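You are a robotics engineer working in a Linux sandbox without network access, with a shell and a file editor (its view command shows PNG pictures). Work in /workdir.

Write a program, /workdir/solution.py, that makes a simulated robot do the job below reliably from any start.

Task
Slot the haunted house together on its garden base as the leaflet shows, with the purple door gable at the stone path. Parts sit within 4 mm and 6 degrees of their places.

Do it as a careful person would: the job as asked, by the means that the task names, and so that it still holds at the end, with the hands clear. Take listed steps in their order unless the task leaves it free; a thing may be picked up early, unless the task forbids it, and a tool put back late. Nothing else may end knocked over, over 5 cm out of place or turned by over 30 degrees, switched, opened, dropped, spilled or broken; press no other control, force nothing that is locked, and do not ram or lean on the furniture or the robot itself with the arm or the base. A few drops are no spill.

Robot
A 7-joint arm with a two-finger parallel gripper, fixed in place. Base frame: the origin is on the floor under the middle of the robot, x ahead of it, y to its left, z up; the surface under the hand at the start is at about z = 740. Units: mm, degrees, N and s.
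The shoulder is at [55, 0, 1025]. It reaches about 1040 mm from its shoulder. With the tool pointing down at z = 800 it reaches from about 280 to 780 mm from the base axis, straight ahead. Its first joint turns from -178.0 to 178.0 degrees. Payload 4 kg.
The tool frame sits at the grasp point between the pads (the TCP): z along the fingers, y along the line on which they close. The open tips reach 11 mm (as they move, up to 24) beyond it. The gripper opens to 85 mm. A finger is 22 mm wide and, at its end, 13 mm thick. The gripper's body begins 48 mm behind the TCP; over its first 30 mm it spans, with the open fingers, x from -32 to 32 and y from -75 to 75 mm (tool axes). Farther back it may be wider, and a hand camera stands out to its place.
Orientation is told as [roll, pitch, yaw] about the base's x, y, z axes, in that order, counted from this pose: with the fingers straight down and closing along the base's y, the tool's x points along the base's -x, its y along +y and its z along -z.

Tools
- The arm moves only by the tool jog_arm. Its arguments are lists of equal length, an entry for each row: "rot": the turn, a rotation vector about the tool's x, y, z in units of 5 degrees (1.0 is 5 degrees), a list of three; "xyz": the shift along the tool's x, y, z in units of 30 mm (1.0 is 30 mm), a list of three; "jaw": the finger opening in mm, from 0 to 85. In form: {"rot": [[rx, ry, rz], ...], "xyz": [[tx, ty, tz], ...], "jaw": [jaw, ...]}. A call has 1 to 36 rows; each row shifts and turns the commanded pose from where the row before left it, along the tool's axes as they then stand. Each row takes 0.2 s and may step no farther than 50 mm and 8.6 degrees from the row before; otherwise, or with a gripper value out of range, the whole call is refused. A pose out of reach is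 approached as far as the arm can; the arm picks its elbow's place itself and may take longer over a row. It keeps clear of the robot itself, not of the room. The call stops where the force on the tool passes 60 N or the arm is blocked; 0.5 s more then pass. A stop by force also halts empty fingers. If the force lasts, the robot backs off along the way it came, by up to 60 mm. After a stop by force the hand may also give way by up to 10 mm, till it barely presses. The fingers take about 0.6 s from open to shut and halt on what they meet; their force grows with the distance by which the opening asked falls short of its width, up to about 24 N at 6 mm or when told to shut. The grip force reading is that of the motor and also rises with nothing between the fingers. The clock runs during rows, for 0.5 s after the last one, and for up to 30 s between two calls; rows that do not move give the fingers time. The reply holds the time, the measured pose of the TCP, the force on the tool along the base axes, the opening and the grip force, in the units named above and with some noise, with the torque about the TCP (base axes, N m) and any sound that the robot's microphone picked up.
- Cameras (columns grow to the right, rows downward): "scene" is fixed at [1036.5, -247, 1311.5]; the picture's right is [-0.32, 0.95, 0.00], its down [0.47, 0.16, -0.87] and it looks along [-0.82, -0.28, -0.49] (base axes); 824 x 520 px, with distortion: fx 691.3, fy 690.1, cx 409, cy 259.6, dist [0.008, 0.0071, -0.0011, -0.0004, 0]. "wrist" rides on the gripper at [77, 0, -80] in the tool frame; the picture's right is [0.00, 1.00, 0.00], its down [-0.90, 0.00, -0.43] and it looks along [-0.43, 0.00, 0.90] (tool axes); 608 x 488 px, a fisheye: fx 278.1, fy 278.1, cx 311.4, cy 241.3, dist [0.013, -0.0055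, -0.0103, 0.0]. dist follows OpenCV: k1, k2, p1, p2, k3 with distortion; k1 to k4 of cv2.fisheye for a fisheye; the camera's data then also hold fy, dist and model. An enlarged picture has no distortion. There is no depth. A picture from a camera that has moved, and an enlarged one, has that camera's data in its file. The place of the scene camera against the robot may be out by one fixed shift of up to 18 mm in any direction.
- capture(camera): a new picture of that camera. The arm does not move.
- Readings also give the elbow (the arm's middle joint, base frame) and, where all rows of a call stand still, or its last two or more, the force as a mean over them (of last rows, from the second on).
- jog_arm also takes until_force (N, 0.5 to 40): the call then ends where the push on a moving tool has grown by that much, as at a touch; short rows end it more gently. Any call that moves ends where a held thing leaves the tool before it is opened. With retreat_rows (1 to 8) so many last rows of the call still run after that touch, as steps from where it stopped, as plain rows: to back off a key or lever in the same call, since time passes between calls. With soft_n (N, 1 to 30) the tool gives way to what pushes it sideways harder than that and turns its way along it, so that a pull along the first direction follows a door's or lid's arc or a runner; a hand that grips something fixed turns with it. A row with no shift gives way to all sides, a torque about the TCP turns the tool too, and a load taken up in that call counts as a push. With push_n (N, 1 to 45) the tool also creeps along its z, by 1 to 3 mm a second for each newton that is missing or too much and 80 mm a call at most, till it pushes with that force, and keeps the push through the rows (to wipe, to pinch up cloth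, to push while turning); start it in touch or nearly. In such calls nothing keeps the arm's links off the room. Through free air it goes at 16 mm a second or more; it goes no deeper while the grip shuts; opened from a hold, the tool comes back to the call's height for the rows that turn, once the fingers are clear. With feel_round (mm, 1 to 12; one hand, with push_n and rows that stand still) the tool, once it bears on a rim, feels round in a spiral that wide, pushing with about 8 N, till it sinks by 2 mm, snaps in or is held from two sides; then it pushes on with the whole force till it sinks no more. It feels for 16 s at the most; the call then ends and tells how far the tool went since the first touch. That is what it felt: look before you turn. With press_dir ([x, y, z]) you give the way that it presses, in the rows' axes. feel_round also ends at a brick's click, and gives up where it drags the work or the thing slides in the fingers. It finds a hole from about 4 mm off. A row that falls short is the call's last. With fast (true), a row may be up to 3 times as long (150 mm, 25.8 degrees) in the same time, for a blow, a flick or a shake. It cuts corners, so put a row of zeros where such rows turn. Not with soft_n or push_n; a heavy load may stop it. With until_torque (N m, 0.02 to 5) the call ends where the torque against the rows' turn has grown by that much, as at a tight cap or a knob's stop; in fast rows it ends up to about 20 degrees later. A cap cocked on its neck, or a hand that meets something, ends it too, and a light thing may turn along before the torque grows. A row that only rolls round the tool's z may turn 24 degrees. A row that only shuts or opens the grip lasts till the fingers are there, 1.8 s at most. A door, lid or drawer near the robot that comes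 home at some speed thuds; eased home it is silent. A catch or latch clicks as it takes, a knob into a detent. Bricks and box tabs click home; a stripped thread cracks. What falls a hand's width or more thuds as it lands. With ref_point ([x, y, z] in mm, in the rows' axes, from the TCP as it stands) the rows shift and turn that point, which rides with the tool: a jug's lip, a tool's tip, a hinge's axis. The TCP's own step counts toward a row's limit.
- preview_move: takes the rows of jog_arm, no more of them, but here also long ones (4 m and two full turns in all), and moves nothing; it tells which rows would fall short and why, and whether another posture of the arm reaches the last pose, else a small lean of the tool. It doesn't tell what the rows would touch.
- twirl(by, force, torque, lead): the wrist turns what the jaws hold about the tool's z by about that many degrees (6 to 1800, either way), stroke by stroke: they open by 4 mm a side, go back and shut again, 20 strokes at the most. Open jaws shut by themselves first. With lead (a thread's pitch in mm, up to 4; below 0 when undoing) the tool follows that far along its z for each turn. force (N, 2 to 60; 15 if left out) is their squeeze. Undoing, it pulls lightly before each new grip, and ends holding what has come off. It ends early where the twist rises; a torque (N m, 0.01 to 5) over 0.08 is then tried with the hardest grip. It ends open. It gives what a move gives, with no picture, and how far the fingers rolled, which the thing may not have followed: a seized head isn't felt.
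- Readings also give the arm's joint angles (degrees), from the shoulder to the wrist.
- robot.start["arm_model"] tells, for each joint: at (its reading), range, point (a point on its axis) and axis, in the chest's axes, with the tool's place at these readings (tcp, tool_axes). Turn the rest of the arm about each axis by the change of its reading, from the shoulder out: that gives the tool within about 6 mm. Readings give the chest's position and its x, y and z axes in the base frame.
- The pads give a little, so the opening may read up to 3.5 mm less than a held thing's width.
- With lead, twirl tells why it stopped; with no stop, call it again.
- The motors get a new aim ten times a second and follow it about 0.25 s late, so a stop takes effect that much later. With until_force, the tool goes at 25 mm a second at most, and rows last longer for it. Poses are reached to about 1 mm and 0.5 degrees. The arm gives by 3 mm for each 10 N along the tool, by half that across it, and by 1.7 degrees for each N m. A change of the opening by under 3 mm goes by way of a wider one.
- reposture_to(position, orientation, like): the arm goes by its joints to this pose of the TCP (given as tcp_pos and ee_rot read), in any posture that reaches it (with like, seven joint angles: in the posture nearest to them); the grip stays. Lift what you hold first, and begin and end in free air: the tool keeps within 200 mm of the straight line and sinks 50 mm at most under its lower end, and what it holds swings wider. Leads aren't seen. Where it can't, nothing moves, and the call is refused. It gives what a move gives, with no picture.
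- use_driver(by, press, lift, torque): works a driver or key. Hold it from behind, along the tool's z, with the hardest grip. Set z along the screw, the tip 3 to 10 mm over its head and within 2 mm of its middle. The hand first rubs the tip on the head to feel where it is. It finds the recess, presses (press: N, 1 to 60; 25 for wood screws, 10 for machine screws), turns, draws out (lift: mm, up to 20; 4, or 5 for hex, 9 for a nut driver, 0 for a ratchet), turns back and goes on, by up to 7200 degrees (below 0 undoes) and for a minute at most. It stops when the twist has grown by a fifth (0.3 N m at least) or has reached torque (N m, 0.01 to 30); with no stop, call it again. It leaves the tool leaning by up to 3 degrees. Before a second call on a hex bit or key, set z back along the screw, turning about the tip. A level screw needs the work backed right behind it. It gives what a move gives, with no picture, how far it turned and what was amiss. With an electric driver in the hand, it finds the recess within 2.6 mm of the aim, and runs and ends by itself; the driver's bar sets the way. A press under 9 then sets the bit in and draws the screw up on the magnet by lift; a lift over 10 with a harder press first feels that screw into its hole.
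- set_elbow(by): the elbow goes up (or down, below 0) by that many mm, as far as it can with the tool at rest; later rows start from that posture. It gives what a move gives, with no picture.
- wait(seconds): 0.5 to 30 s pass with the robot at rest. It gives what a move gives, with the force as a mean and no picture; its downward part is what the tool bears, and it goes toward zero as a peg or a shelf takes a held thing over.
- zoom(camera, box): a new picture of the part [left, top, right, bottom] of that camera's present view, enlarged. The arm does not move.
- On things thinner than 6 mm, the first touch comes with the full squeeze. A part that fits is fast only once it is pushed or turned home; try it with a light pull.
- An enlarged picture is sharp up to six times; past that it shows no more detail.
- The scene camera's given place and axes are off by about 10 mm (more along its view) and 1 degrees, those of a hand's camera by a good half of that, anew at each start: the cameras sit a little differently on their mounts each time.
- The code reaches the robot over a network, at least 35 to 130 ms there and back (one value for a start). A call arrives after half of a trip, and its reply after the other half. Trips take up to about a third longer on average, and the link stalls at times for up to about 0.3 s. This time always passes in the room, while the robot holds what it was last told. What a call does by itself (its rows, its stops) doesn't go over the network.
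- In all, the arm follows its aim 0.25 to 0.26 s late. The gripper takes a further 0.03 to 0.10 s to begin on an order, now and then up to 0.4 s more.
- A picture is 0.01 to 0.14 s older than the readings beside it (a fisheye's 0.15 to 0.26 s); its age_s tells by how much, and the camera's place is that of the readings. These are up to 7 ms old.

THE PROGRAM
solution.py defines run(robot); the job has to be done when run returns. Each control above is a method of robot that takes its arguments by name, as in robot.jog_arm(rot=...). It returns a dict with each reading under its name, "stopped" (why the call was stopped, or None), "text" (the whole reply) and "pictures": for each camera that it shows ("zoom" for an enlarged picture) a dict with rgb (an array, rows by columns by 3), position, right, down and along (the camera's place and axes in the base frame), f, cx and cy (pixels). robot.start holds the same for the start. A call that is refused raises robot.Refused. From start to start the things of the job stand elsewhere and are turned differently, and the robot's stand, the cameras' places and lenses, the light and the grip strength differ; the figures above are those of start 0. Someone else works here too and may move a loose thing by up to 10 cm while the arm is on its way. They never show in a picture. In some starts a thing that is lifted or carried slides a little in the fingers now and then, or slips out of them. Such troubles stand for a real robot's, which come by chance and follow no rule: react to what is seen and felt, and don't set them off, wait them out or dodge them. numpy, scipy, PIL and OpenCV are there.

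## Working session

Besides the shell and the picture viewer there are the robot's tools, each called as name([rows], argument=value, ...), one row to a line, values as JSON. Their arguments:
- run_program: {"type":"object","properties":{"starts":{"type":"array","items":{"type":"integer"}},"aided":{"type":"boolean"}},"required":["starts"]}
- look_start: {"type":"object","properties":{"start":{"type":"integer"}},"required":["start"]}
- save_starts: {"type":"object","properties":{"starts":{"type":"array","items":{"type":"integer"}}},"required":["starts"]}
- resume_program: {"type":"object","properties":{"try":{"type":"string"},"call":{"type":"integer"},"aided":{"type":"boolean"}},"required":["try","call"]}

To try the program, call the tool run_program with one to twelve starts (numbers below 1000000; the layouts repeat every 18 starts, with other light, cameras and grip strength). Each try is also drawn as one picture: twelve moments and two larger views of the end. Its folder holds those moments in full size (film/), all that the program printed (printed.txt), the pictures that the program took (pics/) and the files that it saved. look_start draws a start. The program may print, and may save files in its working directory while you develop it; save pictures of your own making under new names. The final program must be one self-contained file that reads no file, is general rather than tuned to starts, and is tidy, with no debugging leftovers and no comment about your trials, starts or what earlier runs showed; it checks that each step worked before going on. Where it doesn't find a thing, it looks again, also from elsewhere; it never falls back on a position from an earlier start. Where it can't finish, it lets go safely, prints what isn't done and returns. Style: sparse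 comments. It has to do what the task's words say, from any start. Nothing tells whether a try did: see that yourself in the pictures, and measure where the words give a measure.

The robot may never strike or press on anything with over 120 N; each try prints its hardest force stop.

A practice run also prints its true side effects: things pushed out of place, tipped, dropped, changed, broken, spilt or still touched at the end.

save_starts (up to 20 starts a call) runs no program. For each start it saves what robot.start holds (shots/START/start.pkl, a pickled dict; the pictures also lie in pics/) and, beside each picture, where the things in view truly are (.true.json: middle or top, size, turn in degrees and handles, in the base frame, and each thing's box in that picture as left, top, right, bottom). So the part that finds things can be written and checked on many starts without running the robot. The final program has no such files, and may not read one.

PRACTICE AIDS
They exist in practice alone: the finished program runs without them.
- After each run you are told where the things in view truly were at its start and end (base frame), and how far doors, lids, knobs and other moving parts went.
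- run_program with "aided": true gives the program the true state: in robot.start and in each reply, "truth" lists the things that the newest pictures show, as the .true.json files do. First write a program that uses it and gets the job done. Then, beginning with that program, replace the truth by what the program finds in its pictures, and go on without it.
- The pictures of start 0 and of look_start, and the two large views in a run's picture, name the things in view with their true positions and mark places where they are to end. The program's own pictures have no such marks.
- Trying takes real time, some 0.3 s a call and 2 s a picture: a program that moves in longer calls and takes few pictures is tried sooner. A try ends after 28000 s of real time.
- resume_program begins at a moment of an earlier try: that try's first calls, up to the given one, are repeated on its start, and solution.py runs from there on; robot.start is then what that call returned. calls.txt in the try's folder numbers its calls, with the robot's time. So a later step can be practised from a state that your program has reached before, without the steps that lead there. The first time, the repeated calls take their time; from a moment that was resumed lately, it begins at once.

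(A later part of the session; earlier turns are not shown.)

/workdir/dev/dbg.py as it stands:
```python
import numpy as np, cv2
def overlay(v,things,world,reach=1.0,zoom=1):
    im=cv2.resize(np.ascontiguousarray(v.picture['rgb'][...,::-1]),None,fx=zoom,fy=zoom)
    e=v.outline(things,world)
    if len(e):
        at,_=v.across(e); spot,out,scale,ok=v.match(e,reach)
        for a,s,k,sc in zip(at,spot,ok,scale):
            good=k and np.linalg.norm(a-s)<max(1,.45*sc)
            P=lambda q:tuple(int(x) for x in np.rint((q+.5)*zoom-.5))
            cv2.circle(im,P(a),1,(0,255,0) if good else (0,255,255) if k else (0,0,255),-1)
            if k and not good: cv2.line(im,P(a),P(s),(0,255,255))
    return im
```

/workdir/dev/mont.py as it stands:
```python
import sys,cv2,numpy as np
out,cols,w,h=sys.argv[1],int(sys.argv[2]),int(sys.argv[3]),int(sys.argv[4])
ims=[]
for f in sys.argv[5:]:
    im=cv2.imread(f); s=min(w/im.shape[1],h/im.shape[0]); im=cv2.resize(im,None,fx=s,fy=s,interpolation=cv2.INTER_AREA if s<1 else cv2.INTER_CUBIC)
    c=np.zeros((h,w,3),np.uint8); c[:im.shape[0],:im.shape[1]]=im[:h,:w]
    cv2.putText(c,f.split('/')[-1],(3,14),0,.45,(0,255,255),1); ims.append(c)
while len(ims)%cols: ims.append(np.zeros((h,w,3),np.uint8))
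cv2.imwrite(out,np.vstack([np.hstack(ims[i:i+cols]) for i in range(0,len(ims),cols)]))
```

```bash
cd /workdir; cat runs/014_start7/dbg.txt | cut -c1-170
```

```text
[15 19s] calib 0.96 [ 315.81 -517.92  756.06    0.      0.     -5.18] [-0.82  6.64  4.38 -0.05 -0.04 -0.03] [0.79 0.22 0.37] [0.06 0.03 0.09]
[15 19s] find rack 0.45 0.85 [ 116.6 -451.6  756.1   -0.    -0.  -173.6]
[15 19s] find rack 0.39 0.90 [ 544.5 -445.3  756.1    0.     0.   178.5]
[15 19s] find roof 0.60 0.79 [ 344.4 -331.5  740.1   -0.    -0.  -153.7]
[15 19s] plan window gable cost 7 stage 1>0 on base edges False 4 tilt 0 0 cam 0.0 stretch 547 533 twist -91 58
[18 38s]   relocate rack 0.87 [ 0.21 -0.49  0.    0.    0.   -0.01]
[20 40s]   relocate rack 0.86 [ 0.11  0.03  0.    0.    0.   -0.08]
[23 46s]   at grip False [ 0.05  0.33 -0.29 -0.1  -0.    0.15] [-0.3, -0.2, 0.1]
[24 47s]   grip 4.1 25.9 [0.3, -0.8, -0.6]
[25 47s]   hold 0.90 [0.9] [-0.01  0.19 -0.13 -0.11 -0.09  0.05]
[25 47s]      truth: est-true [ 0.3 -0.4 -0.2] tilt est/true 0.2 0 
[27 48s]   hold 0.93 [0.93 0.93 0.93 0.93 0.93 0.92 0.59 0.46 0.32 0.3  0.28 0.25 0.21] [ 0.58 -0.37 -0.98  0.03  0.04  0.04]
[27 48s]      truth: est-true [ 0.   0.2 -1.4] tilt est/true 0.2 0 
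[30 58s]   relocate base 0.94 [-0.01 -0.04  0.    0.    0.    0.01]
[32 64s]   relocate base 0.90 [ 0.04  0.19  0.    0.    0.   -0.03]
[33 64s]   hold 0.93 [0.86 0.86 0.86 0.91 0.91 0.93 0.51 0.44 0.3  0.31 0.28 0.23 0.18] [-0.11  0.39 -0.54  0.05  0.16 -0.06]
[33 64s]      truth: est-true [-0.5  0.3 -2.5] tilt est/true 0.2 0 <<<<<
[36 68s]   entry [ 0.19  0.14 13.36] [-0.17  0.09 -0.26]
[37 72s]   down True [-0.52  0.06 -1.64] [0.2, 0.0, -0.5]
[38 72s]   relocate base 0.92 [ 0.05 -0.2   0.    0.    0.    0.04]
[39 72s]   hold 0.93 [0.92 0.93 0.92 0.92 0.92 0.92 0.51 0.45 0.4  0.4  0.34 0.31 0.25] [-0.51  0.16  1.31 -0.01 -0.2   0.08]
[39 72s]      truth: est-true [ 0.2 -0.6 -0.4] tilt est/true 0.2 0 
[39 72s]   seated True [-0.38  0.14 -0.33]
[43 79s]   relocate base 0.82 [-0.38  0.93  0.    0.    0.   -0.19]
[44 79s]   check 0.85 [ 0.16 -0.68  0.53 -0.06  0.07  0.19]
[44 79s] plan door gable cost 16 stage 1>0 on base edges False 4 tilt 8 8 cam 0.1 stretch 693 616 twist 46 -118
[46 83s]   relocate rack 0.86 [ 0.5   0.48  0.    0.    0.   -0.02]
[48 84s]   relocate rack 0.82 [ 0.11  0.04  0.    0.    0.   -0.01]
[51 90s]   at grip False [ 0.34  0.13 -0.69 -0.2  -0.    0.17] [0.2, 0.5, 0.1]
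[52 91s]   grip 3.9 26.4 [0.0, -0.1, -0.6]
[53 91s]   hold 0.93 [0.93] [-0.67 -0.05 -0.1   0.05 -0.31  0.02]
[53 91s]      truth: est-true [-0.5 -0.  -0.2] tilt est/true 0.3 0 
[55 93s]   hold 0.88 [0.86 0.86 0.88 0.87 0.86 0.61 0.44 0.38 0.34 0.3  0.28 0.25 0.24] [ 0.08  0.2  -1.41 -0.05 -0.07 -0.01]
[55 93s]      truth: est-true [ 0.2 -0.2 -1.8] tilt est/true 0.3 0 
[58 103s]   relocate base 0.91 [-0.11 -0.82  0.    0.    0.    0.21]
[60 109s]   relocate base 0.86 [0.16 0.48 0.   0.   0.   0.02]
[61 109s]   hold 0.85 [0.85 0.85 0.85 0.85 0.8  0.84 0.78 0.78 0.8  0.78 0.79 0.3  0.26] [ 0.14 -0.46  0.61 -0.08 -0.02  0.11]
[61 109s]      truth: est-true [-0.1 -0.1 -2.1] tilt est/true 0.3 1 
[65 114s]   entry [ 0.31  0.01 15.01] [-0.18  0.21  0.15]
[66 118s]   down True [ 0.16 -0.75 -0.69] [-0.1, 0.0, -0.5]
[67 118s]   relocate base 0.91 [-0.23 -0.08  0.    0.    0.   -0.02]
[68 118s]   hold 0.86 [0.81 0.81 0.86 0.78 0.8  0.8  0.81 0.82 0.8  0.8  0.82 0.32 0.28] [-0.02  0.18 -0.21  0.12 -0.02 -0.07]
[68 118s]      truth: est-true [-0.  -0.1 -1. ] tilt est/true 0.4 0 
[68 118s]   seated True [ 0.41 -0.29 -0.9 ]
[72 125s]   relocate base 0.90 [-0.13 -0.21  0.    0.    0.   -0.06]
[73 125s]   check 0.90 [-0.05 -0.27  0.16 -0.01 -0.    0.23]
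[73 125s] plan side cost 6 stage 1>0 on base edges False 4 tilt 0 0 cam 0.0 stretch 391 538 twist 89 -26
[73 125s] plan side cost 3 stage 1>0 on base edges False 4 tilt 0 0 cam 0.0 stretch 665 538 twist 41 -26
[75 133s]   relocate rack 0.82 [-0.3   0.09  0.    0.    0.    0.  ]
[77 137s]   relocate rack 0.83 [ 0.11  0.14  0.    0.    0.   -0.01]
[80 142s]   at grip False [ 0.45  0.07 -0.39  0.1  -0.   -0.15] [-0.4, 0.3, 0.0]
[81 143s]   grip 3.6 26.2 [0.3, -0.3, -0.1]
[82 143s]   hold 0.92 [0.92] [-0.07  0.08 -0.03 -0.03  0.01  0.09]
[82 143s]      truth: est-true [-0.3  0.3 -0.3] tilt est/true 0.1 0 
[84 144s]   hold 0.92 [0.89 0.89 0.89 0.92 0.92 0.91 0.91 0.9  0.9  0.46 0.45 0.35 0.32] [-0.01 -0.08 -1.8  -0.19  1.01 -0.03]
[84 144s]      truth: est-true [-0.1 -0.1 -1.9] tilt est/true 1.0 0 
[86 152s]   relocate base 0.90 [0.52 0.13 0.   0.   0.   0.12]
[88 155s]   relocate base 0.89 [-0.3  -0.08  0.    0.    0.   -0.09]
[89 155s]   hold 0.92 [0.92 0.92 0.92 0.91 0.92 0.92 0.86 0.85 0.84 0.5  0.28 0.21 0.17] [ 0.02  0.26  0.74  0.22 -0.9  -0.03]
[89 155s]      truth: est-true [-0.2 -0.2 -1.8] tilt est/true 0.8 1 
[93 161s]   entry [-0.44 -0.02 82.41] [-0.1  -0.08  0.09]
[95 169s]   down True [-0.61 -0.55 -1.09] [-0.4, -0.2, 0.5]
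[96 169s]   relocate base 0.91 [ 0.13 -0.37  0.    0.    0.    0.02]
[97 169s]   hold 0.92 [0.92 0.92 0.92 0.92 0.9  0.9  0.89 0.87 0.48 0.47 0.42 0.35 0.35] [ 0.18 -0.19  1.16  0.02  0.18 -0.07]
[97 169s]      truth: est-true [ 0.  -0.  -0.2] tilt est/true 0.2 0 
[97 169s]   seated True [-0.57 -0.18  0.07]
[101 176s]   relocate base 0.86 [0.24 0.52 0.   0.   0.   0.05]
[102 176s]   check 0.92 [-0.32  0.47 -0.13 -0.04  0.03 -0.04]
[102 176s] plan side cost 6 stage 1>0 on base edges False 4 tilt 0 0 cam 0.0 stretch 391 579 twist 89 -34
[104 182s]   relocate rack 0.82 [-0.28 -0.12  0.    0.    0.    0.03]
[106 185s]   relocate rack 0.67 [-0.37  0.13  0.    0.    0.   -0.06]
[108 189s]   at grip False [ 0.68  0.03  0.21  0.1  -0.   -0.03] [-0.1, 0.0, 0.0]
[109 190s]   grip 4.1 25.6 [-0.5, 0.1, 0.2]
[110 190s]   hold 0.92 [0.92] [ 0.38 -0.08 -0.01 -0.08 -0.14  0.13]
[110 190s]      truth: est-true [-0.3 -0.2 -0.3] tilt est/true 0.1 0 
[112 192s]   hold 0.93 [0.92 0.92 0.93 0.88 0.87 0.87 0.86 0.86 0.86 0.39 0.36 0.32 0.34] [-0.19  0.24  0.03 -0.03  0.07  0.01]
[112 192s]      truth: est-true [-0.2  0.8 -0.1] tilt est/true 0.1 0 
[114 199s]   relocate base 0.85 [-0.42 -0.5   0.    0.    0.    0.  ]
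[116 202s]   relocate base 0.82 [-0.03  0.28  0.    0.    0.   -0.06]
[117 202s]   hold 0.93 [0.93 0.93 0.93 0.93 0.93 0.92 0.92 0.92 0.5  0.31 0.28 0.19 0.15] [ 0.13 -0.07 -0.03  0.01  0.2  -0.08]
[117 202s]      truth: est-true [ 0.3 -0.2 -0.8] tilt est/true 0.4 0 
[118 205s]   entry [-0.03 -0.46 82.3 ] [0.11 0.03 0.12]
[120 213s]   down True [-0.73  0.58  0.1 ] [-1.1, -0.3, 0.1]
[121 213s]   relocate base 0.80 [ 0.05  0.01  0.    0.    0.   -0.04]
[122 213s]   hold 0.93 [0.93 0.93 0.93 0.93 0.93 0.88 0.87 0.52 0.5  0.46 0.42 0.38 0.31] [-0.02 -0.2   0.09  0.09  0.07 -0.08]
[122 213s]      truth: est-true [ 0.3  0.4 -0.1] tilt est/true 0.2 0 
[122 213s]   seated True [-0.69  0.47  0.18]
[126 220s]   relocate base 0.79 [-0.02  0.23  0.    0.    0.    0.24]
[127 220s]   check 0.79 [ 0.3   0.8  -0.53  0.53  0.1  -0.1 ]
[127 220s] plan roof cost 7 stage 1>0 on base edges False 20 tilt 0 0 cam 0.0 stretch 453 580 twist 76 60
[129 226s]   relocate roof 0.93 [ 0.69 -0.2   0.    0.    0.   -0.54]
[131 229s]   relocate roof 0.90 [ 0.05 -0.27  0.    0.    0.   -0.01]
[132 231s]   at grip False [ 0.34  0.13 -0.59 -0.1  -0.    0.11] [-0.4, -0.2, -0.7]
[133 233s]   grip 19.7 29.7 [-0.1, 0.4, 3.2]
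[134 233s]   hold 0.91 [0.91] [ 0.61  0.05 -0.1  -0.   -0.03 -0.03]
[134 233s]      truth: est-true [ 0.7  0.  -0.8] tilt est/true 0.0 0 
[136 235s]   hold 0.91 [0.91 0.91 0.74 0.73 0.43 0.35 0.34 0.28 0.19 0.15 0.14 0.1  0.09] [-0.18  0.17 -0.24  0.03  0.06  0.03]
[136 235s]      truth: est-true [-0.5  0.2 -1. ] tilt est/true 0.1 0 
[138 239s]   relocate base 0.94 [-0.16  0.02  0.    0.    0.   -0.15]
[140 243s]   relocate base 0.94 [-0.32 -0.44  0.    0.    0.   -0.06]
[141 243s]   hold 0.93 [0.92 0.93 0.73 0.47 0.46 0.35 0.35 0.3  0.18 0.14 0.11 0.09 0.07] [ 0.8  -0.15  0.23 -0.05  0.38 -0.04]
[141 243s]      truth: est-true [ 0.8 -0.1 -0.4] tilt est/true 0.5 0 
[142 246s]   entry [-0.05 -0.46 11.4 ] [-0.12 -0.09  0.23]
[143 249s]   down True [-0.06 -0.68 -0.  ] [-0.1, 1.1, 1.4]
[144 249s]   relocate base 0.94 [0.43 0.37 0.   0.   0.   0.01]
[145 249s]   hold 0.92 [0.92 0.92 0.79 0.49 0.48 0.35 0.33 0.28 0.24 0.16 0.17 0.1  0.08] [-0.25 -0.08 -0.27  0.01  0.01  0.09]
[145 249s]      truth: est-true [ 0.   0.3 -1. ] tilt est/true 0.1 0 
[145 249s]   seated True [-0.22 -0.98 -0.27]
[149 255s]   relocate base 0.65 [-0.35 -0.6   0.    0.    0.    0.16]
[150 255s]   check 0.89 [-0.13  0.21  0.13 -0.17 -0.   -0.07]
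[150 255s] plan ghost cost 16 stage 1>0 on base edges False 4 tilt 8 8 cam 0.1 stretch 583 680 twist 36 -124
[152 259s]   relocate rack 0.85 [-0.02  0.12  0.    0.    0.   -0.04]
[154 264s]   relocate rack 0.86 [-0.   -0.08  0.    0.    0.   -0.01]
[158 270s]   at grip False [-0.1  -0.51 -0.29 -0.   -0.   -0.09] [-0.4, 0.9, -0.2]
[159 271s]   grip 4.0 26.2 [0.7, -0.5, -0.1]
[160 271s]   hold 0.85 [0.85] [-0.22  0.    0.05  0.11  0.01  0.05]
[160 271s]      truth: est-true [ 0.4 -0.1 -0.3] tilt est/true 0.1 0 
[162 273s]   hold 0.87 [0.87 0.87 0.86 0.64 0.54 0.53 0.41 0.37 0.4  0.46 0.38 0.39 0.29] [ 0.15 -0.12  0.04 -0.1  -0.08  0.04]
[162 273s]      truth: est-true [ 0.4 -0.5  0.1] tilt est/true 0.1 0 
[165 283s]   relocate base 0.54 [ 0.27 -0.72  0.    0.    0.    0.21]
[167 291s]   relocate base 0.58 [ 0.41  0.1   0.    0.    0.   -0.29]
[168 291s]   hold 0.82 [0.82 0.82 0.82 0.69 0.69 0.67 0.53 0.46 0.34 0.36 0.42 0.38 0.4 ] [ 0.25  0.2  -0.08 -0.02  0.14  0.05]
[168 291s]      truth: est-true [ 0.  -0.4 -0.7] tilt est/true 0.1 0 
[174 298s]   entry [ 0.05 -0.28 14.31] [ 0.09 -0.03 -0.29]
[175 300s]   down True [-1.03  0.62 10.41] [0.4, 0.0, 1.4]
[176 300s]   relocate base 0.61 [-1.12  0.45  0.    0.    0.   -0.04]
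[177 300s]   hold 0.80 [0.8  0.8  0.78 0.55 0.54 0.54 0.29 0.42 0.39 0.29 0.39 0.26 0.15] [-0.54 -0.53  0.49 -0.07 -0.09  0.04]
[177 300s]      truth: est-true [-0.3  0.  -0.5] tilt est/true 0.2 0 
[177 300s]   seated True [-0.34 -0.38 10.9 ]
[179 304s]   relocate base 0.59 [0.3  0.04 0.   0.   0.   0.24]
[180 304s]   hold 0.76 [0.76 0.76 0.71 0.65 0.55 0.53 0.44 0.35 0.28 0.24 0.27 0.28 0.22] [ 0.41  0.27 -0.36  0.01 -0.01 -0.1 ]
[180 304s]      truth: est-true [-0.3 -0.2 -0.4] tilt est/true 0.1 0 
[185 311s]   entry [-0.15 -0.06 13.74] [ 0.03 -0.12 -0.05]
[186 314s]   down True [0.48 0.7  0.34] [-0.3, 0.1, -0.1]
[187 314s]   relocate base 0.58 [-0.4   0.18  0.    0.    0.   -0.46]
[188 314s]   hold 0.74 [0.73 0.73 0.74 0.67 0.71 0.64 0.41 0.39 0.37 0.31 0.34 0.24 0.21] [ 0.17  0.1  -0.46  0.03  0.12  0.01]
[188 314s]      truth: est-true [ 0.3  0.5 -0.5] tilt est/true 0.1 0 
[188 314s]   seated True [ 1.31  1.14 -0.12]
[192 321s]   relocate base 0.75 [0.52 0.16 0.   0.   0.   0.68]
[193 321s]   check 0.74 [ 0.09  0.37  0.34 -0.02 -0.04 -0.16]
[193 321s] plan tree cost 7 stage 1>0 on base edges False 4 tilt 0 0 cam 0.0 stretch 466 600 twist -91 52
[195 325s]   relocate rack 0.89 [0.43 0.54 0.   0.   0.   0.08]
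[197 329s]   relocate rack 0.84 [-0.21 -0.04  0.    0.    0.    0.03]
[201 335s]   at grip False [ 0.53  0.01 -0.39  0.2  -0.   -0.14] [-0.3, -0.9, -0.3]
[202 336s]   grip 4.3 26.4 [0.5, 0.7, -1.0]
[203 336s]   hold 0.67 [0.67] [-0.02 -0.11  0.18 -0.13 -0.    0.09]
[203 336s]      truth: est-true [ 0.1 -0.   0.1] tilt est/true 0.0 0 
[205 338s]   hold 0.66 [0.64 0.64 0.66 0.4  0.26 0.23 0.24 0.25 0.22 0.16 0.21 0.2  0.37] [-0.15  0.37  0.08  0.02 -0.25 -0.03]
[205 338s]      truth: est-true [ 0.2  0.3 -0.1] tilt est/true 0.3 0 
[208 348s]   relocate base 0.73 [ 0.25  0.55  0.    0.    0.   -0.36]
[210 356s]   relocate base 0.88 [ 0.22  0.25  0.    0.    0.   -0.  ]
[211 356s]   hold 0.75 [0.75 0.74 0.59 0.43 0.44 0.3  0.39 0.39 0.22 0.22 0.29 0.41 0.5 ] [-0.2   0.47  1.14  0.07 -0.06  0.01]
[211 356s]      truth: est-true [0.2 0.1 0.8] tilt est/true 0.3 0 
[212 359s]   entry [ 1.09  0.58 12.81] [0.24 0.21 0.2 ]
[213 360s]   down True [ 0.98  0.67 12.81] [-0.2, -0.1, -0.2]
[214 360s]   relocate base 0.91 [-0.1  -0.24  0.    0.    0.   -0.03]
[215 360s]   hold 0.78 [0.78 0.77 0.59 0.49 0.46 0.39 0.32 0.34 0.26 0.3  0.34 0.3  0.47] [-0.19 -0.53 -0.29 -0.04  0.    0.02]
[215 360s]      truth: est-true [ 0.5 -0.4  0.5] tilt est/true 0.4 0 
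[215 360s]   seated True [ 1.25  1.54 12.52]
[217 364s]   relocate base 0.91 [-0.   -0.01  0.    0.    0.    0.03]
[218 364s]   hold 0.82 [0.81 0.82 0.61 0.38 0.43 0.38 0.35 0.36 0.33 0.29 0.36 0.29 0.53] [ 0.17 -0.14 -0.48  0.04  0.   -0.04]
[218 364s]      truth: est-true [ 0.4 -0.6  0.6] tilt est/true 0.3 0 
[222 370s]   entry [ 0.21 -0.79 14.64] [0.24 0.21 0.18]
[223 372s]   down True [0.63 0.15 8.64] [0.3, 0.2, 0.7]
[224 372s]   relocate base 0.90 [ 0.34 -0.25  0.    0.    0.   -0.08]
[225 372s]   hold 0.81 [0.78 0.81 0.62 0.47 0.52 0.42 0.43 0.38 0.33 0.27 0.4  0.33 0.5 ] [0.   0.08 0.16 0.01 0.11 0.02]
[225 372s]      truth: est-true [-0.2  0.2  0.7] tilt est/true 0.2 0 
[225 372s]   seated True [0.39 0.4  8.79]
[227 375s]   relocate base 0.90 [-0.1   0.14  0.    0.    0.    0.1 ]
[228 375s]   hold 0.81 [0.81 0.81 0.6  0.39 0.43 0.34 0.38 0.39 0.32 0.29 0.42 0.37 0.52] [-0.12  0.09 -0.1   0.01 -0.09 -0.04]
[228 375s]      truth: est-true [ 0.2 -0.1  0.4] tilt est/true 0.3 0 
[229 377s]   entry [-0.51  0.64 13.89] [0.21 0.19 0.13]
[230 380s]   down True [1.01 0.64 0.69] [-0.6, -0.6, 0.1]
[231 380s]   relocate base 0.90 [0.65 0.74 0.   0.   0.   0.03]
[232 380s]   hold 0.81 [0.81 0.8  0.63 0.52 0.55 0.45 0.4  0.37 0.28 0.33 0.38 0.29 0.44] [ 0.11 -0.2   0.01 -0.04  0.16  0.02]
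[232 380s]      truth: est-true [ 0.3 -0.   0.6] tilt est/true 0.2 0 
[232 380s]   seated True [0.46 0.11 0.7 ]
[236 388s]   relocate base 0.77 [ 0.37  0.25  0.    0.    0.   -0.07]
[237 388s]   check 0.86 [ 0.47  0.33  1.11  0.16 -0.15  0.16]
[239 394s] The house is together.
```

```bash
cd /workdir; cat runs/014_start13/dbg.txt | cut -c1-150 | sed -n 1,230p
```

```text
[15 19s] calib 0.93 [ 224.33 -608.38  755.67    0.      0.    173.62] [ 3.41 -1.99 -2.45 -0.6   0.38 -0.33] [ 0.73 -0.54 -0.22] [ 0.12 -0.03  0.14]
[15 19s] find rack 0.43 0.75 [  11.7 -509.6  755.7    0.     0.   176.9]
[15 19s] find rack 0.41 0.86 [ 433.  -508.3  755.7    0.     0.   174.6]
[15 19s] find roof 0.59 0.76 [ 200.4 -409.6  739.7    0.     0.   -82. ]
[15 19s] plan window gable cost 12 stage 1>0 on base edges False 4 tilt 4 4 cam 0.1 stretch 603 698 twist 92 68
[17 35s]   relocate rack 0.81 [ 0.27 -0.29  0.    0.    0.   -0.16]
[19 36s]   relocate rack 0.83 [-0.19 -0.12  0.    0.    0.    0.1 ]
[20 40s]   at grip False [-0.46  0.25  0.41 -0.1   0.   -0.01] [-0.1, -0.3, -0.1]
[21 41s]   grip 4.0 34.9 [-0.1, 0.0, -0.5]
[22 41s]   hold 0.91 [0.91] [ 0.34  0.11 -0.1   0.05 -0.05  0.03]
[22 41s]      truth: est-true [ 0.6 -0.1  0. ] tilt est/true 0.1 0 
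[24 43s]   hold 0.92 [0.79 0.79 0.83 0.86 0.88 0.92 0.47 0.37 0.32 0.32 0.27 0.25 0.22] [ 0.77 -0.09 -2.6   0.05  0.27  0.08]
[24 43s]      truth: est-true [ 0.7 -0.2 -3. ] tilt est/true 0.2 0 <<<<<
[26 49s]   relocate base 0.94 [-0.16  0.02  0.    0.    0.    0.02]
[28 55s]   relocate base 0.84 [ 0.24  0.22  0.    0.    0.   -0.04]
[29 55s]   hold 0.93 [0.93 0.9  0.93 0.93 0.93 0.93 0.92 0.37 0.36 0.29 0.27 0.24 0.22] [-0.05  0.15 -0.38 -0.03  0.1   0.06]
[29 55s]      truth: est-true [ 0.9  0.2 -3.6] tilt est/true 0.1 0 <<<<<
[32 60s]   entry [ 0.15 -0.69 13.71] [-0.04  0.12  0.29]
[33 63s]   down True [ 0.   -0.18 -2.99] [-0.1, -0.3, 0.1]
[34 63s]   relocate base 0.80 [-0.21 -0.59  0.    0.    0.    0.08]
[35 63s]   hold 0.92 [0.91 0.92 0.92 0.92 0.92 0.92 0.51 0.46 0.41 0.36 0.35 0.31 0.28] [-0.    0.02  0.54  0.01  0.17 -0.01]
[35 63s]      truth: est-true [ 1.1 -0.2 -2.3] tilt est/true 0.4 0 <<<<<
[35 63s]   seated True [-0.02  0.49 -2.45]
[39 70s]   relocate base 0.81 [0.21 0.15 0.   0.   0.   0.01]
[40 70s]   check 0.85 [-0.   -0.1   0.7   0.05  0.01  0.04]
[40 70s] plan door gable cost 7 stage 1>0 on base edges False 4 tilt 0 0 cam 0.0 stretch 701 637 twist 52 65
[42 74s]   relocate rack 0.82 [ 0.38  0.18  0.    0.    0.   -0.07]
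[43 78s]   at grip False [-0.66  0.09  0.31  0.2  -0.   -0.1 ] [0.9, 0.1, -0.2]
[44 79s]   grip 4.1 35.1 [-1.2, 0.8, -0.1]
[45 79s]   hold 0.93 [0.93] [ 0.07 -0.05 -0.13 -0.13 -0.39  0.02]
[45 79s]      truth: est-true [ 0.7 -0.4  0. ] tilt est/true 0.4 0 
[47 81s]   hold 0.93 [0.93 0.93 0.93 0.93 0.93 0.92 0.62 0.4  0.34 0.31 0.29 0.27 0.25] [ 0.11  0.05 -0.98  0.21  0.44  0.  ]
[47 81s]      truth: est-true [ 0.8  0.4 -1.5] tilt est/true 0.2 0 
[49 86s]   relocate base 0.85 [-0.13 -0.09  0.    0.    0.   -0.02]
[51 92s]   relocate base 0.85 [ 0.02 -0.07  0.    0.    0.   -0.2 ]
[52 92s]   hold 0.93 [0.88 0.88 0.91 0.93 0.93 0.78 0.43 0.37 0.33 0.27 0.26 0.23 0.23] [ 0.43  0.3  -0.07 -0.02  0.09  0.03]
[52 92s]      truth: est-true [ 1.2  0.5 -2. ] tilt est/true 0.2 0 <<<<<
[56 98s]   entry [-0.09  0.14 14.32] [0.16 0.14 0.1 ]
[57 102s]   down True [ 0.44 -0.1  -1.28] [0.6, -0.5, -0.2]
[58 102s]   relocate base 0.85 [ 0.01 -0.09  0.    0.    0.   -0.02]
[59 102s]   hold 0.88 [0.83 0.81 0.83 0.88 0.88 0.55 0.51 0.48 0.44 0.35 0.34 0.31 0.3 ] [ 0.49  0.17 -0.87 -0.    0.47 -0.02]
[59 102s]      truth: est-true [ 1.  -0.3 -2. ] tilt est/true 0.6 0 <<<<<
[59 102s]   seated True [ 0.04  0.15 -2.16]
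[63 109s]   relocate base 0.79 [0.18 0.29 0.   0.   0.   0.17]
[64 109s]   check 0.91 [-0.17 -0.06  0.27  0.01  0.08 -0.08]
[64 109s] plan side cost 5 stage 1>0 on base edges False 4 tilt 0 0 cam 0.0 stretch 447 651 twist -87 -20
[64 109s] plan side cost 3 stage 1>0 on base edges False 4 tilt 0 0 cam 0.0 stretch 637 651 twist 48 -20
[66 112s]   relocate rack 0.75 [ 0.16 -0.22  0.    0.    0.    0.1 ]
[68 116s]   relocate rack 0.81 [-0.39  0.4   0.    0.    0.   -0.01]
[69 119s]   at grip False [ 0.41  0.46 -0.59 -0.1  -0.    0.3 ] [0.0, -0.7, -0.3]
[70 120s]   grip 4.0 34.8 [0.3, 0.3, -0.7]
[71 120s]   hold 0.87 [0.87] [ 0.17 -0.04 -0.05  0.01  0.67 -0.01]
[71 120s]      truth: est-true [-0.3  0.1 -0.2] tilt est/true 0.7 0 
[73 122s]   hold 0.89 [0.89 0.89 0.89 0.89 0.88 0.88 0.88 0.48 0.48 0.45 0.42 0.41 0.32] [ 0.41 -0.03  0.04 -0.01 -0.52  0.04]
[73 122s]      truth: est-true [ 0.8  0.3 -0.5] tilt est/true 0.2 0 
[75 129s]   relocate base 0.85 [-0.2  -0.32  0.    0.    0.    0.13]
[77 132s]   relocate base 0.86 [-0.19  0.12  0.    0.    0.   -0.06]
[78 132s]   hold 0.92 [0.91 0.91 0.92 0.8  0.81 0.8  0.5  0.47 0.43 0.45 0.42 0.24 0.16] [-0.05  0.14  0.2   0.01  0.2  -0.01]
[78 132s]      truth: est-true [ 0.3 -0.4 -0.6] tilt est/true 0.5 0 
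[81 137s]   entry [ 0.07 -0.15 83.19] [-0.09  0.25  0.15]
[83 145s]   down True [ 0.35 -0.92  0.09] [0.2, 0.1, 0.6]
[84 145s]   relocate base 0.83 [-0.08 -0.89  0.    0.    0.   -0.45]
[85 145s]   hold 0.92 [0.92 0.92 0.73 0.82 0.54 0.52 0.45 0.43 0.4  0.39 0.35 0.33 0.31] [ 0.05  0.02 -0.38  0.05 -0.12 -0.09]
[85 145s]      truth: est-true [ 0.3  0.4 -0.4] tilt est/true 0.1 0 
[85 145s]   seated True [ 0.37 -0.11 -0.29]
[89 152s]   relocate base 0.76 [0.69 0.18 0.   0.   0.   0.28]
[90 152s]   check 0.91 [ 0.17 -0.01  0.13  0.06  0.15  0.33]
[90 152s] plan side cost 6 stage 1>0 on base edges False 4 tilt 0 0 cam 0.0 stretch 447 682 twist -87 -27
[92 158s]   relocate rack 0.80 [0.08 0.11 0.   0.   0.   0.04]
[94 162s]   relocate rack 0.75 [-0.36 -0.19  0.    0.    0.   -0.03]
[97 166s]   at grip False [-0.55 -0.04 -0.29  0.1   0.    0.27] [0.2, 0.4, 0.1]
[98 168s]   grip 4.2 35.5 [0.8, 0.6, -0.5]
[99 168s]   hold 0.91 [0.91] [ 0.27  0.24 -0.    0.09  0.66 -0.08]
[99 168s]      truth: est-true [-0.3 -0.5 -0.1] tilt est/true 0.7 0 
[101 170s]   hold 0.90 [0.9  0.9  0.9  0.89 0.87 0.86 0.88 0.53 0.47 0.45 0.43 0.39 0.24] [ 0.03 -0.01  0.1  -0.16 -0.46  0.07]
[101 170s]      truth: est-true [-0.1  0.2 -0. ] tilt est/true 0.2 0 
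[103 176s]   relocate base 0.72 [0.   0.22 0.   0.   0.   0.03]
[105 179s]   relocate base 0.73 [-0.18 -0.22  0.    0.    0.   -0.01]
[106 179s]   hold 0.93 [0.93 0.93 0.93 0.88 0.87 0.86 0.58 0.57 0.39 0.4  0.38 0.36 0.3 ] [ 0.46  0.01 -0.    0.02  0.21  0.07]
[106 179s]      truth: est-true [-0.8  0.1 -0.2] tilt est/true 0.1 0 
[109 184s]   entry [ 0.33 -0.37 84.09] [ 0.14 -0.11 -0.07]
[111 192s]   down True [ 0.53 -1.05  0.19] [-0.3, -0.1, 1.0]
[112 192s]   relocate base 0.49 [ 1.95 -0.34  0.    0.    0.    1.76]
[113 192s] find base 0.23 0.10 [ 216.4 -676.9  755.7    0.     0.    -6.1]
[115 198s] find base 0.41 0.76 [ 224.3 -607.8  755.7    0.     0.   173.9]
[116 198s]   hold 0.92 [0.91 0.91 0.86 0.92 0.91 0.91 0.68 0.39 0.33 0.26 0.23 0.21 0.19] [-0.28 -0.27 -1.44  0.03 -0.17  0.  ]
[116 198s]      truth: est-true [-0.3 -0.1 -1.6] tilt est/true 0.6 0 
[116 198s]   seated False [ 97.35 -87.76 173.55]
[119 206s]   relocate base 0.70 [ 0.9  -0.54  0.    0.    0.    0.05]
[121 210s]   relocate base 0.75 [-0.3  -0.15  0.    0.    0.   -0.06]
[122 210s]   hold 0.92 [0.92 0.92 0.92 0.92 0.91 0.66 0.64 0.62 0.4  0.4  0.42 0.34 0.34] [-0.02  0.21  1.23  0.05  0.21 -0.02]
[122 210s]      truth: est-true [-1.  -0.1 -1.1] tilt est/true 0.2 0 
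[125 214s]   entry [ 0.26 -0.26 82.08] [-0.14 -0.16  0.09]
[127 223s]   down True [-0.08 -1.59  0.08] [-0.3, 0.7, 0.7]
[128 223s]   relocate base 0.54 [ 1.05 -1.1   0.    0.    0.    1.71]
[129 223s]   hold 0.89 [0.89 0.89 0.89 0.72 0.71 0.45 0.44 0.44 0.43 0.4  0.38 0.38 0.34] [-2.06 -0.05  5.34 -0.17 -1.23 -0.27]
[129 223s]      truth: est-true [0.5 0.1 5.3] tilt est/true 1.0 0 <<<<<
[129 223s]   seated True [-0.82  2.28  5.46]
[131 229s]   relocate base 0.74 [-0.5   0.41  0.    0.    0.   -1.23]
[132 229s]   hold 0.91 [0.91 0.91 0.9  0.9  0.74 0.77 0.46 0.44 0.43 0.38 0.37 0.31 0.19] [ 1.43  0.04 -4.    0.17  0.9   0.12]
[132 229s]      truth: est-true [ 0.3 -0.6  1.4] tilt est/true 0.2 0 
[135 233s]   entry [-0.77 -0.56 82.56] [-0.14  0.17 -0.04]
[137 242s]   down True [-0.78 -1.04  1.35] [-0.5, -0.6, -0.1]
[138 242s]   relocate base 0.49 [ 0.86 -1.3   0.    0.    0.    1.46]
[139 242s] find base 0.24 0.12 [ 217.2 -675.9  755.7    0.     0.    -4.8]
[141 247s] find base 0.40 0.75 [ 224.1 -606.1  755.7    0.     0.   174.5]
[142 247s]   hold 0.91 [0.91 0.91 0.89 0.9  0.89 0.9  0.39 0.38 0.35 0.3  0.22 0.19 0.16] [-1.06  0.2   4.12 -0.15 -0.59 -0.04]
[142 247s]      truth: est-true [ 1.2 -0.5  5.6] tilt est/true 0.6 0 <<<<<
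[142 247s]   seated False [ 96.67 -86.49 178.69]
[145 256s]   relocate base 0.83 [ 0.62 -0.32  0.    0.    0.   -0.05]
[147 259s]   relocate base 0.59 [-0.42 -0.39  0.    0.    0.   -0.06]
[148 259s]   hold 0.91 [0.91 0.9  0.9  0.89 0.89 0.76 0.47 0.45 0.41 0.4  0.35 0.32 0.28] [ 1.3  -0.54 -4.8   0.23  0.61  0.49]
[148 259s]      truth: est-true [-0.6 -0.3  1. ] tilt est/true 0.7 1 
[151 264s]   entry [ 1.01 -0.66 83.11] [-0.02  0.15 -0.03]
[153 272s]   down True [-0.03 -0.22  0.81] [-0.6, -0.2, 0.3]
[154 272s]   relocate base 0.72 [ 0.69 -0.65  0.    0.    0.   -0.13]
[155 272s]   hold 0.89 [0.89 0.89 0.73 0.71 0.47 0.44 0.45 0.43 0.4  0.39 0.36 0.34 0.32] [-1.89  0.61  5.27 -0.22 -0.97 -0.69]
[155 272s]      truth: est-true [ 0.6 -0.4  6. ] tilt est/true 1.0 0 <<<<<
[155 272s]   seated True [-0.4   1.07  6.1 ]
[157 278s]   relocate base 0.73 [ 0.06 -0.07  0.    0.    0.    0.13]
[158 278s]   hold 0.90 [0.9  0.89 0.89 0.78 0.78 0.78 0.49 0.46 0.43 0.4  0.38 0.2  0.17] [ 1.59 -0.16 -4.27  0.15  0.97  0.25]
[158 278s]      truth: est-true [0.1 0.4 1. ] tilt est/true 0.2 0 
[160 281s]   entry [-1.41 -0.58 82.45] [ 0.15 -0.05  0.03]
[162 290s]   down True [-1.64 -1.11  1.65] [-0.9, -0.4, 0.2]
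[163 290s]   relocate base 0.50 [ 0.3  -0.91  0.    0.    0.    1.97]
[164 290s] find base 0.23 0.10 [ 218.1 -673.5  755.7    0.     0.    -5.1]
[166 295s] find base 0.40 0.73 [ 224.8 -605.2  755.7    0.     0.   174.8]
[167 295s]   hold 0.91 [0.91 0.9  0.89 0.85 0.91 0.91 0.76 0.35 0.32 0.3  0.24 0.2  0.18] [ 0.45 -0.27 -3.48 -0.    0.14  0.18]
[167 295s]      truth: est-true [-0.4 -0.1 -1.6] tilt est/true 0.2 0 
[167 295s]   seated False [ 96.53 -86.84 172.47]
[170 304s]   relocate base 0.79 [ 0.69 -0.69  0.    0.    0.   -0.21]
[172 307s]   relocate base 0.72 [-0.06 -0.06  0.    0.    0.   -0.03]
[173 307s]   hold 0.91 [0.9  0.91 0.9  0.87 0.88 0.66 0.43 0.39 0.43 0.41 0.39 0.36 0.34] [ 0.1   0.79  1.98 -0.04  0.03 -0.35]
[173 307s]      truth: est-true [-0.9 -0.   0.4] tilt est/true 0.1 0 
[175 311s]   entry [ 1.93 -0.37 81.85] [ 0.1   0.08 -0.14]
[177 319s]   down True [ 1.94 -0.66  0.85] [0.4, 0.5, 1.3]
[178 319s]   relocate base 0.62 [ 1.76 -0.81  0.    0.    0.    0.15]
[179 319s]   hold 0.91 [0.91 0.91 0.91 0.72 0.47 0.44 0.44 0.44 0.41 0.4  0.37 0.37 0.34] [-1.63 -0.24  4.28 -0.04 -0.72 -0.19]
[179 319s]      truth: est-true [ 0.8 -0.2  5. ] tilt est/true 0.8 0 <<<<<
[179 319s]   seated True [-0.05  1.15  5.15]
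[181 325s]   relocate base 0.79 [-0.28  0.32  0.    0.    0.    0.19]
[182 325s]   hold 0.91 [0.91 0.9  0.91 0.78 0.77 0.54 0.48 0.43 0.42 0.41 0.38 0.38 0.21] [ 1.45 -0.42 -3.62  0.06  0.5   0.47]
[182 325s]      truth: est-true [-0.2  0.2  0.7] tilt est/true 0.3 0 
[186 330s]   entry [-0.29 -0.05 83.42] [-0.02 -0.01  0.2 ]
[188 338s]   down True [-0.21 -0.94  1.02] [-0.7, -0.7, -0.5]
[189 338s]   relocate base 0.57 [ 0.64 -0.23  0.    0.    0.    0.98]
[190 338s]   hold 0.91 [0.91 0.91 0.72 0.72 0.7  0.44 0.43 0.42 0.42 0.4  0.37 0.37 0.33] [-1.95  0.12  4.61 -0.14 -0.66 -0.22]
[190 338s]      truth: est-true [ 1.  -0.5  5.5] tilt est/true 0.7 0 <<<<<
[190 338s]   seated True [-0.57  1.7   5.65]
[192 344s]   relocate base 0.80 [-0.32  0.21  0.    0.    0.   -0.84]
[193 344s]   hold 0.91 [0.91 0.9  0.9  0.9  0.73 0.63 0.47 0.46 0.43 0.39 0.36 0.22 0.19] [ 1.32  0.09 -4.    0.14  0.64  0.02]
[193 344s]      truth: est-true [ 0.3 -0.6  1.7] tilt est/true 0.0 0 
[196 348s]   entry [-0.1   0.03 82.56] [-0.03  0.01  0.26]
[198 357s]   down True [-0.17 -0.17  1.66] [-0.7, 0.1, 0.6]
[199 357s]   relocate base 0.64 [0.85 0.37 0.   0.   0.   1.06]
[200 357s]   hold 0.91 [0.91 0.91 0.9  0.74 0.71 0.69 0.44 0.44 0.4  0.39 0.36 0.35 0.34] [-1.46  0.05  4.15 -0.15 -0.95 -0.05]
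[200 357s]      truth: est-true [ 0.8 -0.8  5.7] tilt est/true 0.9 0 <<<<<
[200 357s]   seated True [-0.81  1.17  5.82]
[201 363s] Setback: the side would not go in
[203 368s]   relocate rack 0.82 [ 0.17 -0.24  0.    0.    0.    0.15]
[205 374s]   relocate rack 0.79 [ 0.08 -0.58  0.    0.    0.    0.04]
[206 374s]   hold 0.91 [0.91 0.9  0.9  0.9  0.77 0.82 0.81 0.45 0.44 0.41 0.39 0.34 0.29] [ 1.53 -0.32 -5.12 -0.    0.91  0.31]
[206 374s]      truth: est-true [-0.6 -0.5  0.1] tilt est/true 0.8 1 
[209 378s]   entry [-0.4   0.24 15.24] [0.13 0.06 0.06]
[210 381s]   down True [-0.7   0.13  0.64] [0.1, -0.3, -0.1]
[211 381s]   relocate rack 0.74 [-0.31 -0.3   0.    0.    0.   -0.02]
[212 381s]   hold 0.90 [0.9  0.9  0.9  0.89 0.88 0.88 0.87 0.5  0.49 0.46 0.44 0.4  0.38] [ 0.16  0.47 -0.38  0.11  0.27 -0.23]
[212 381s]      truth: est-true [-0.6 -0.6  0.1] tilt est/true 0.2 0 
[212 381s]   seated True [-0.21 -0.15  0.26]
[216 388s]   relocate rack 0.84 [ 0.21  0.33  0.    0.    0.   -0.14]
[217 388s]   check 0.92 [ 0.07 -0.12 -0.15 -0.11 -0.36  0.07]
[217 388s] plan side cost 6 stage 1>0 on base edges False 4 tilt 0 0 cam 0.0 stretch 446 676 twist -87 -24
[219 390s]   relocate rack 0.78 [-0.07  0.11  0.    0.    0.    0.17]
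[221 395s]   relocate rack 0.75 [-0.28 -0.4   0.    0.    0.   -0.06]
[222 397s]   at grip False [-0.13 -0.09 -0.89  0.1   0.    0.43] [0.4, -0.1, 0.4]
[223 399s]   grip 3.8 34.9 [0.0, -0.5, 0.5]
[224 399s]   hold 0.89 [0.89] [ 0.3   0.14 -0.05  0.09  0.57 -0.05]
[224 399s]      truth: est-true [-0.4 -0.3 -0.2] tilt est/true 0.6 0 
[226 400s]   hold 0.92 [0.92 0.92 0.91 0.87 0.89 0.88 0.88 0.5  0.48 0.48 0.44 0.44 0.38] [-0.06 -0.03  0.28 -0.08 -0.38  0.09]
[226 400s]      truth: est-true [-0.3 -0.2  0. ] tilt est/true 0.2 0 
[228 407s]   relocate base 0.78 [-0.9  -0.13  0.    0.    0.   -0.78]
[230 410s]   relocate base 0.76 [-0.26 -0.33  0.    0.    0.    0.  ]
[231 410s]   hold 0.92 [0.92 0.92 0.92 0.85 0.84 0.59 0.43 0.42 0.4  0.37 0.36 0.34 0.32] [0.6  0.09 0.1  0.06 0.2  0.  ]
[231 410s]      truth: est-true [-0.6 -0.2 -0.5] tilt est/true 0.2 0 
[234 415s]   entry [-0.05 -0.36 82.93] [-0.16 -0.19  0.2 ]
[236 423s]   down True [-0.64 -1.    0.43] [0.3, -0.4, -0.3]
[237 423s]   relocate base 0.54 [ 0.41 -1.05  0.    0.    0.    1.35]
[238 423s]   hold 0.89 [0.89 0.89 0.74 0.72 0.7  0.46 0.45 0.44 0.42 0.4  0.39 0.37 0.34] [-2.1  -0.03  5.32 -0.19 -1.02 -0.22]
[238 423s]      truth: est-true [1.2 0.2 5.7] tilt est/true 1.0 0 <<<<<
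[238 423s]   seated True [-0.82  2.68  5.77]
[240 430s]   relocate base 0.75 [-0.81  0.4   0.    0.    0.   -1.31]
[241 430s]   hold 0.91 [0.91 0.9  0.9  0.9  0.75 0.53 0.47 0.44 0.42 0.39 0.38 0.33 0.32] [ 1.28  0.11 -4.64  0.15  0.77  0.07]
[241 430s]      truth: est-true [-0.2 -0.2  1. ] tilt est/true 0.3 0 
[245 435s]   entry [-0.31  0.18 82.74] [0.19 0.26 0.  ]
[247 443s]   down True [0.18 0.02 1.14] [0.7, 0.3, -0.4]
[248 443s]   relocate base 0.67 [ 0.03 -0.16  0.    0.    0.    0.2 ]
[249 443s]   hold 0.91 [0.91 0.91 0.91 0.73 0.7  0.44 0.43 0.44 0.4  0.4  0.39 0.37 0.35] [-1.28 -0.1   3.54 -0.16 -0.6  -0.16]
[249 443s]      truth: est-true [0.9 0.  4.6] tilt est/true 0.6 0 <<<<<
[249 443s]   seated True [-0.08  1.03  4.68]
[251 449s]   relocate base 0.75 [-0.05  0.18  0.    0.    0.   -0.13]
[252 449s]   hold 0.91 [0.91 0.91 0.91 0.78 0.78 0.51 0.48 0.44 0.43 0.42 0.35 0.23 0.19] [ 1.54 -0.05 -3.2   0.14  0.69  0.2 ]
[252 449s]      truth: est-true [0.2 0.  1. ] tilt est/true 0.2 0 
[255 454s]   entry [-1.03 -0.5  83.79] [-0.2  -0.13 -0.02]
[257 461s]   down True [-0.42 -0.65  1.59] [0.8, -0.7, 0.7]
[258 461s]   relocate base 0.50 [ 1.05 -1.04  0.    0.    0.    1.58]
[259 461s]   hold 0.90 [0.9  0.9  0.75 0.73 0.7  0.44 0.44 0.44 0.41 0.38 0.37 0.36 0.3 ] [-1.72  0.15  4.59 -0.19 -1.06 -0.26]
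[259 461s]      truth: est-true [ 1.4 -0.5  6.1] tilt est/true 0.9 0 <<<<<
[259 461s]   seated True [-1.01  2.89  6.19]
[261 467s]   relocate base 0.70 [-1.2   0.2   0.    0.    0.   -1.63]
[262 467s]   hold 0.91 [0.91 0.9  0.9  0.77 0.77 0.54 0.47 0.46 0.44 0.41 0.39 0.22 0.21] [ 1.77 -0.04 -4.65  0.2   0.88  0.2 ]
[262 467s]      truth: est-true [-0.6  0.   1. ] tilt est/true 0.2 0 
[265 472s]   entry [ 0.93 -0.26 82.25] [-0.21  0.05 -0.03]
[267 480s]   down True [ 0.56 -0.69  1.55] [-0.5, -0.4, 1.1]
[268 480s]   relocate base 0.47 [ 1.88 -0.42  0.    0.    0.    1.79]
[269 480s] find base 0.23 0.09 [ 217.4 -671.3  755.7    0.     0.    -4.5]
[271 486s] find base 0.40 0.76 [ 222.9 -602.7  755.7    0.     0.   175.6]
[272 486s]   hold 0.92 [0.91 0.91 0.91 0.9  0.92 0.92 0.42 0.35 0.28 0.25 0.22 0.19 0.16] [ 0.34 -0.38 -2.35  0.05  0.26  0.23]
[272 486s]      truth: est-true [-1.1 -0.5 -1.8] tilt est/true 0.1 0 
[272 486s]   seated False [ 93.86 -86.63 171.3 ]
[275 494s]   relocate base 0.77 [ 0.69 -0.43  0.    0.    0.   -0.12]
[277 498s]   relocate base 0.71 [ 0.4  -0.31  0.    0.    0.   -0.06]
[278 498s]   hold 0.91 [0.91 0.91 0.86 0.86 0.87 0.46 0.49 0.45 0.42 0.4  0.39 0.36 0.33] [-0.19  0.39  1.79 -0.03  0.08 -0.12]
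[278 498s]      truth: est-true [-0.7 -0.3  0.5] tilt est/true 0.2 1 
[280 502s]   entry [-1.16 -0.24 81.89] [0.08 0.21 0.48]
[282 510s]   down True [-1.21 -0.83  1.09] [-0.3, 1.1, 1.3]
[283 510s]   relocate base 0.50 [ 0.31 -0.22  0.    0.    0.    1.75]
[284 510s] find base 0.23 0.10 [ 218.5 -671.4  755.7    0.     0.    -3. ]
[286 515s] find base 0.40 0.77 [ 223.2 -602.3  755.7    0.     0.   175.9]
[287 515s]   hold 0.92 [0.91 0.91 0.91 0.91 0.92 0.91 0.38 0.37 0.32 0.29 0.22 0.19 0.18] [ 0.14 -0.2  -2.27 -0.   -0.15  0.04]
[287 515s]      truth: est-true [-0.8 -0.1 -1.7] tilt est/true 0.3 0 
```

```bash
cd /workdir; cat dev/show.py dev/off.py; python3 dev/show.py 014_start13 24 112 129 132
```

```text
"""show.py run n n ... [run n ...]: pictures with the model as believed just after each"""
import sys; sys.path.insert(0,'/workdir/dev')
from off import *
ims=[]
for a in sys.argv[1:]:
    if not a.isdigit(): L=logof(a); continue
    n=int(a); v=viewof(L[n]); j=jobof(L[n+1] if n+1 in L else L[n]); j.arm.now=L[n]['last']
    im=overlay(v,j.world,j.world,1.5)
    f=f'/tmp/o{len(ims)}_{n}.png'; cv2.imwrite(f,im); ims.append(f)
os.system(f'python3 /workdir/dev/mont.py /workdir/dev/m.png {min(3,len(ims))} 608 608 '+' '.join(ims))
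import sys, json, pickle, glob, types, os
import numpy as np
src=''.join(open(f'/workdir/dev/{f}.py').read()+'\n' for f in ('vision','arm','job'))+open('/workdir/dev/tail.py').read().replace('OPTIONS','dict(loud=1)')
exec(src)
from dbg import overlay
print=_print
def rundir(run): return run if '/' in str(run) else glob.glob(f'/workdir/runs/{run}*')[0]
def logof(run):
    d=rundir(run); L=pickle.load(open(d+'/log.pkl','rb'))
    files=sorted(f for f in glob.glob(d+'/pics/*.png') if not f.split('/')[-1].startswith('000'))
    pics=[e for e in L if e['pic']]
    assert len(files)>=len(pics),(len(files),len(pics))
    for e,f in zip(pics,files[len(files)-len(pics):]): e['file']=f
    return {e['n']:e for e in L}
def jobof(e):
    j=_unpack(pickle.loads(e['state']),types.SimpleNamespace(start=e['last'])); j.arm.can_pass=lambda p:True
    return j
def viewof(e,j=None):
    j=j or jobof(e); st=pickle.loads(e['state'])
    pic=dict(list(e['pic'].values())[0]); pic['rgb']=cv2.imread(e['file'])[...,::-1].copy()
    return View(pic,j.wrist,hand_shape(st['T'],st['opening']))
```

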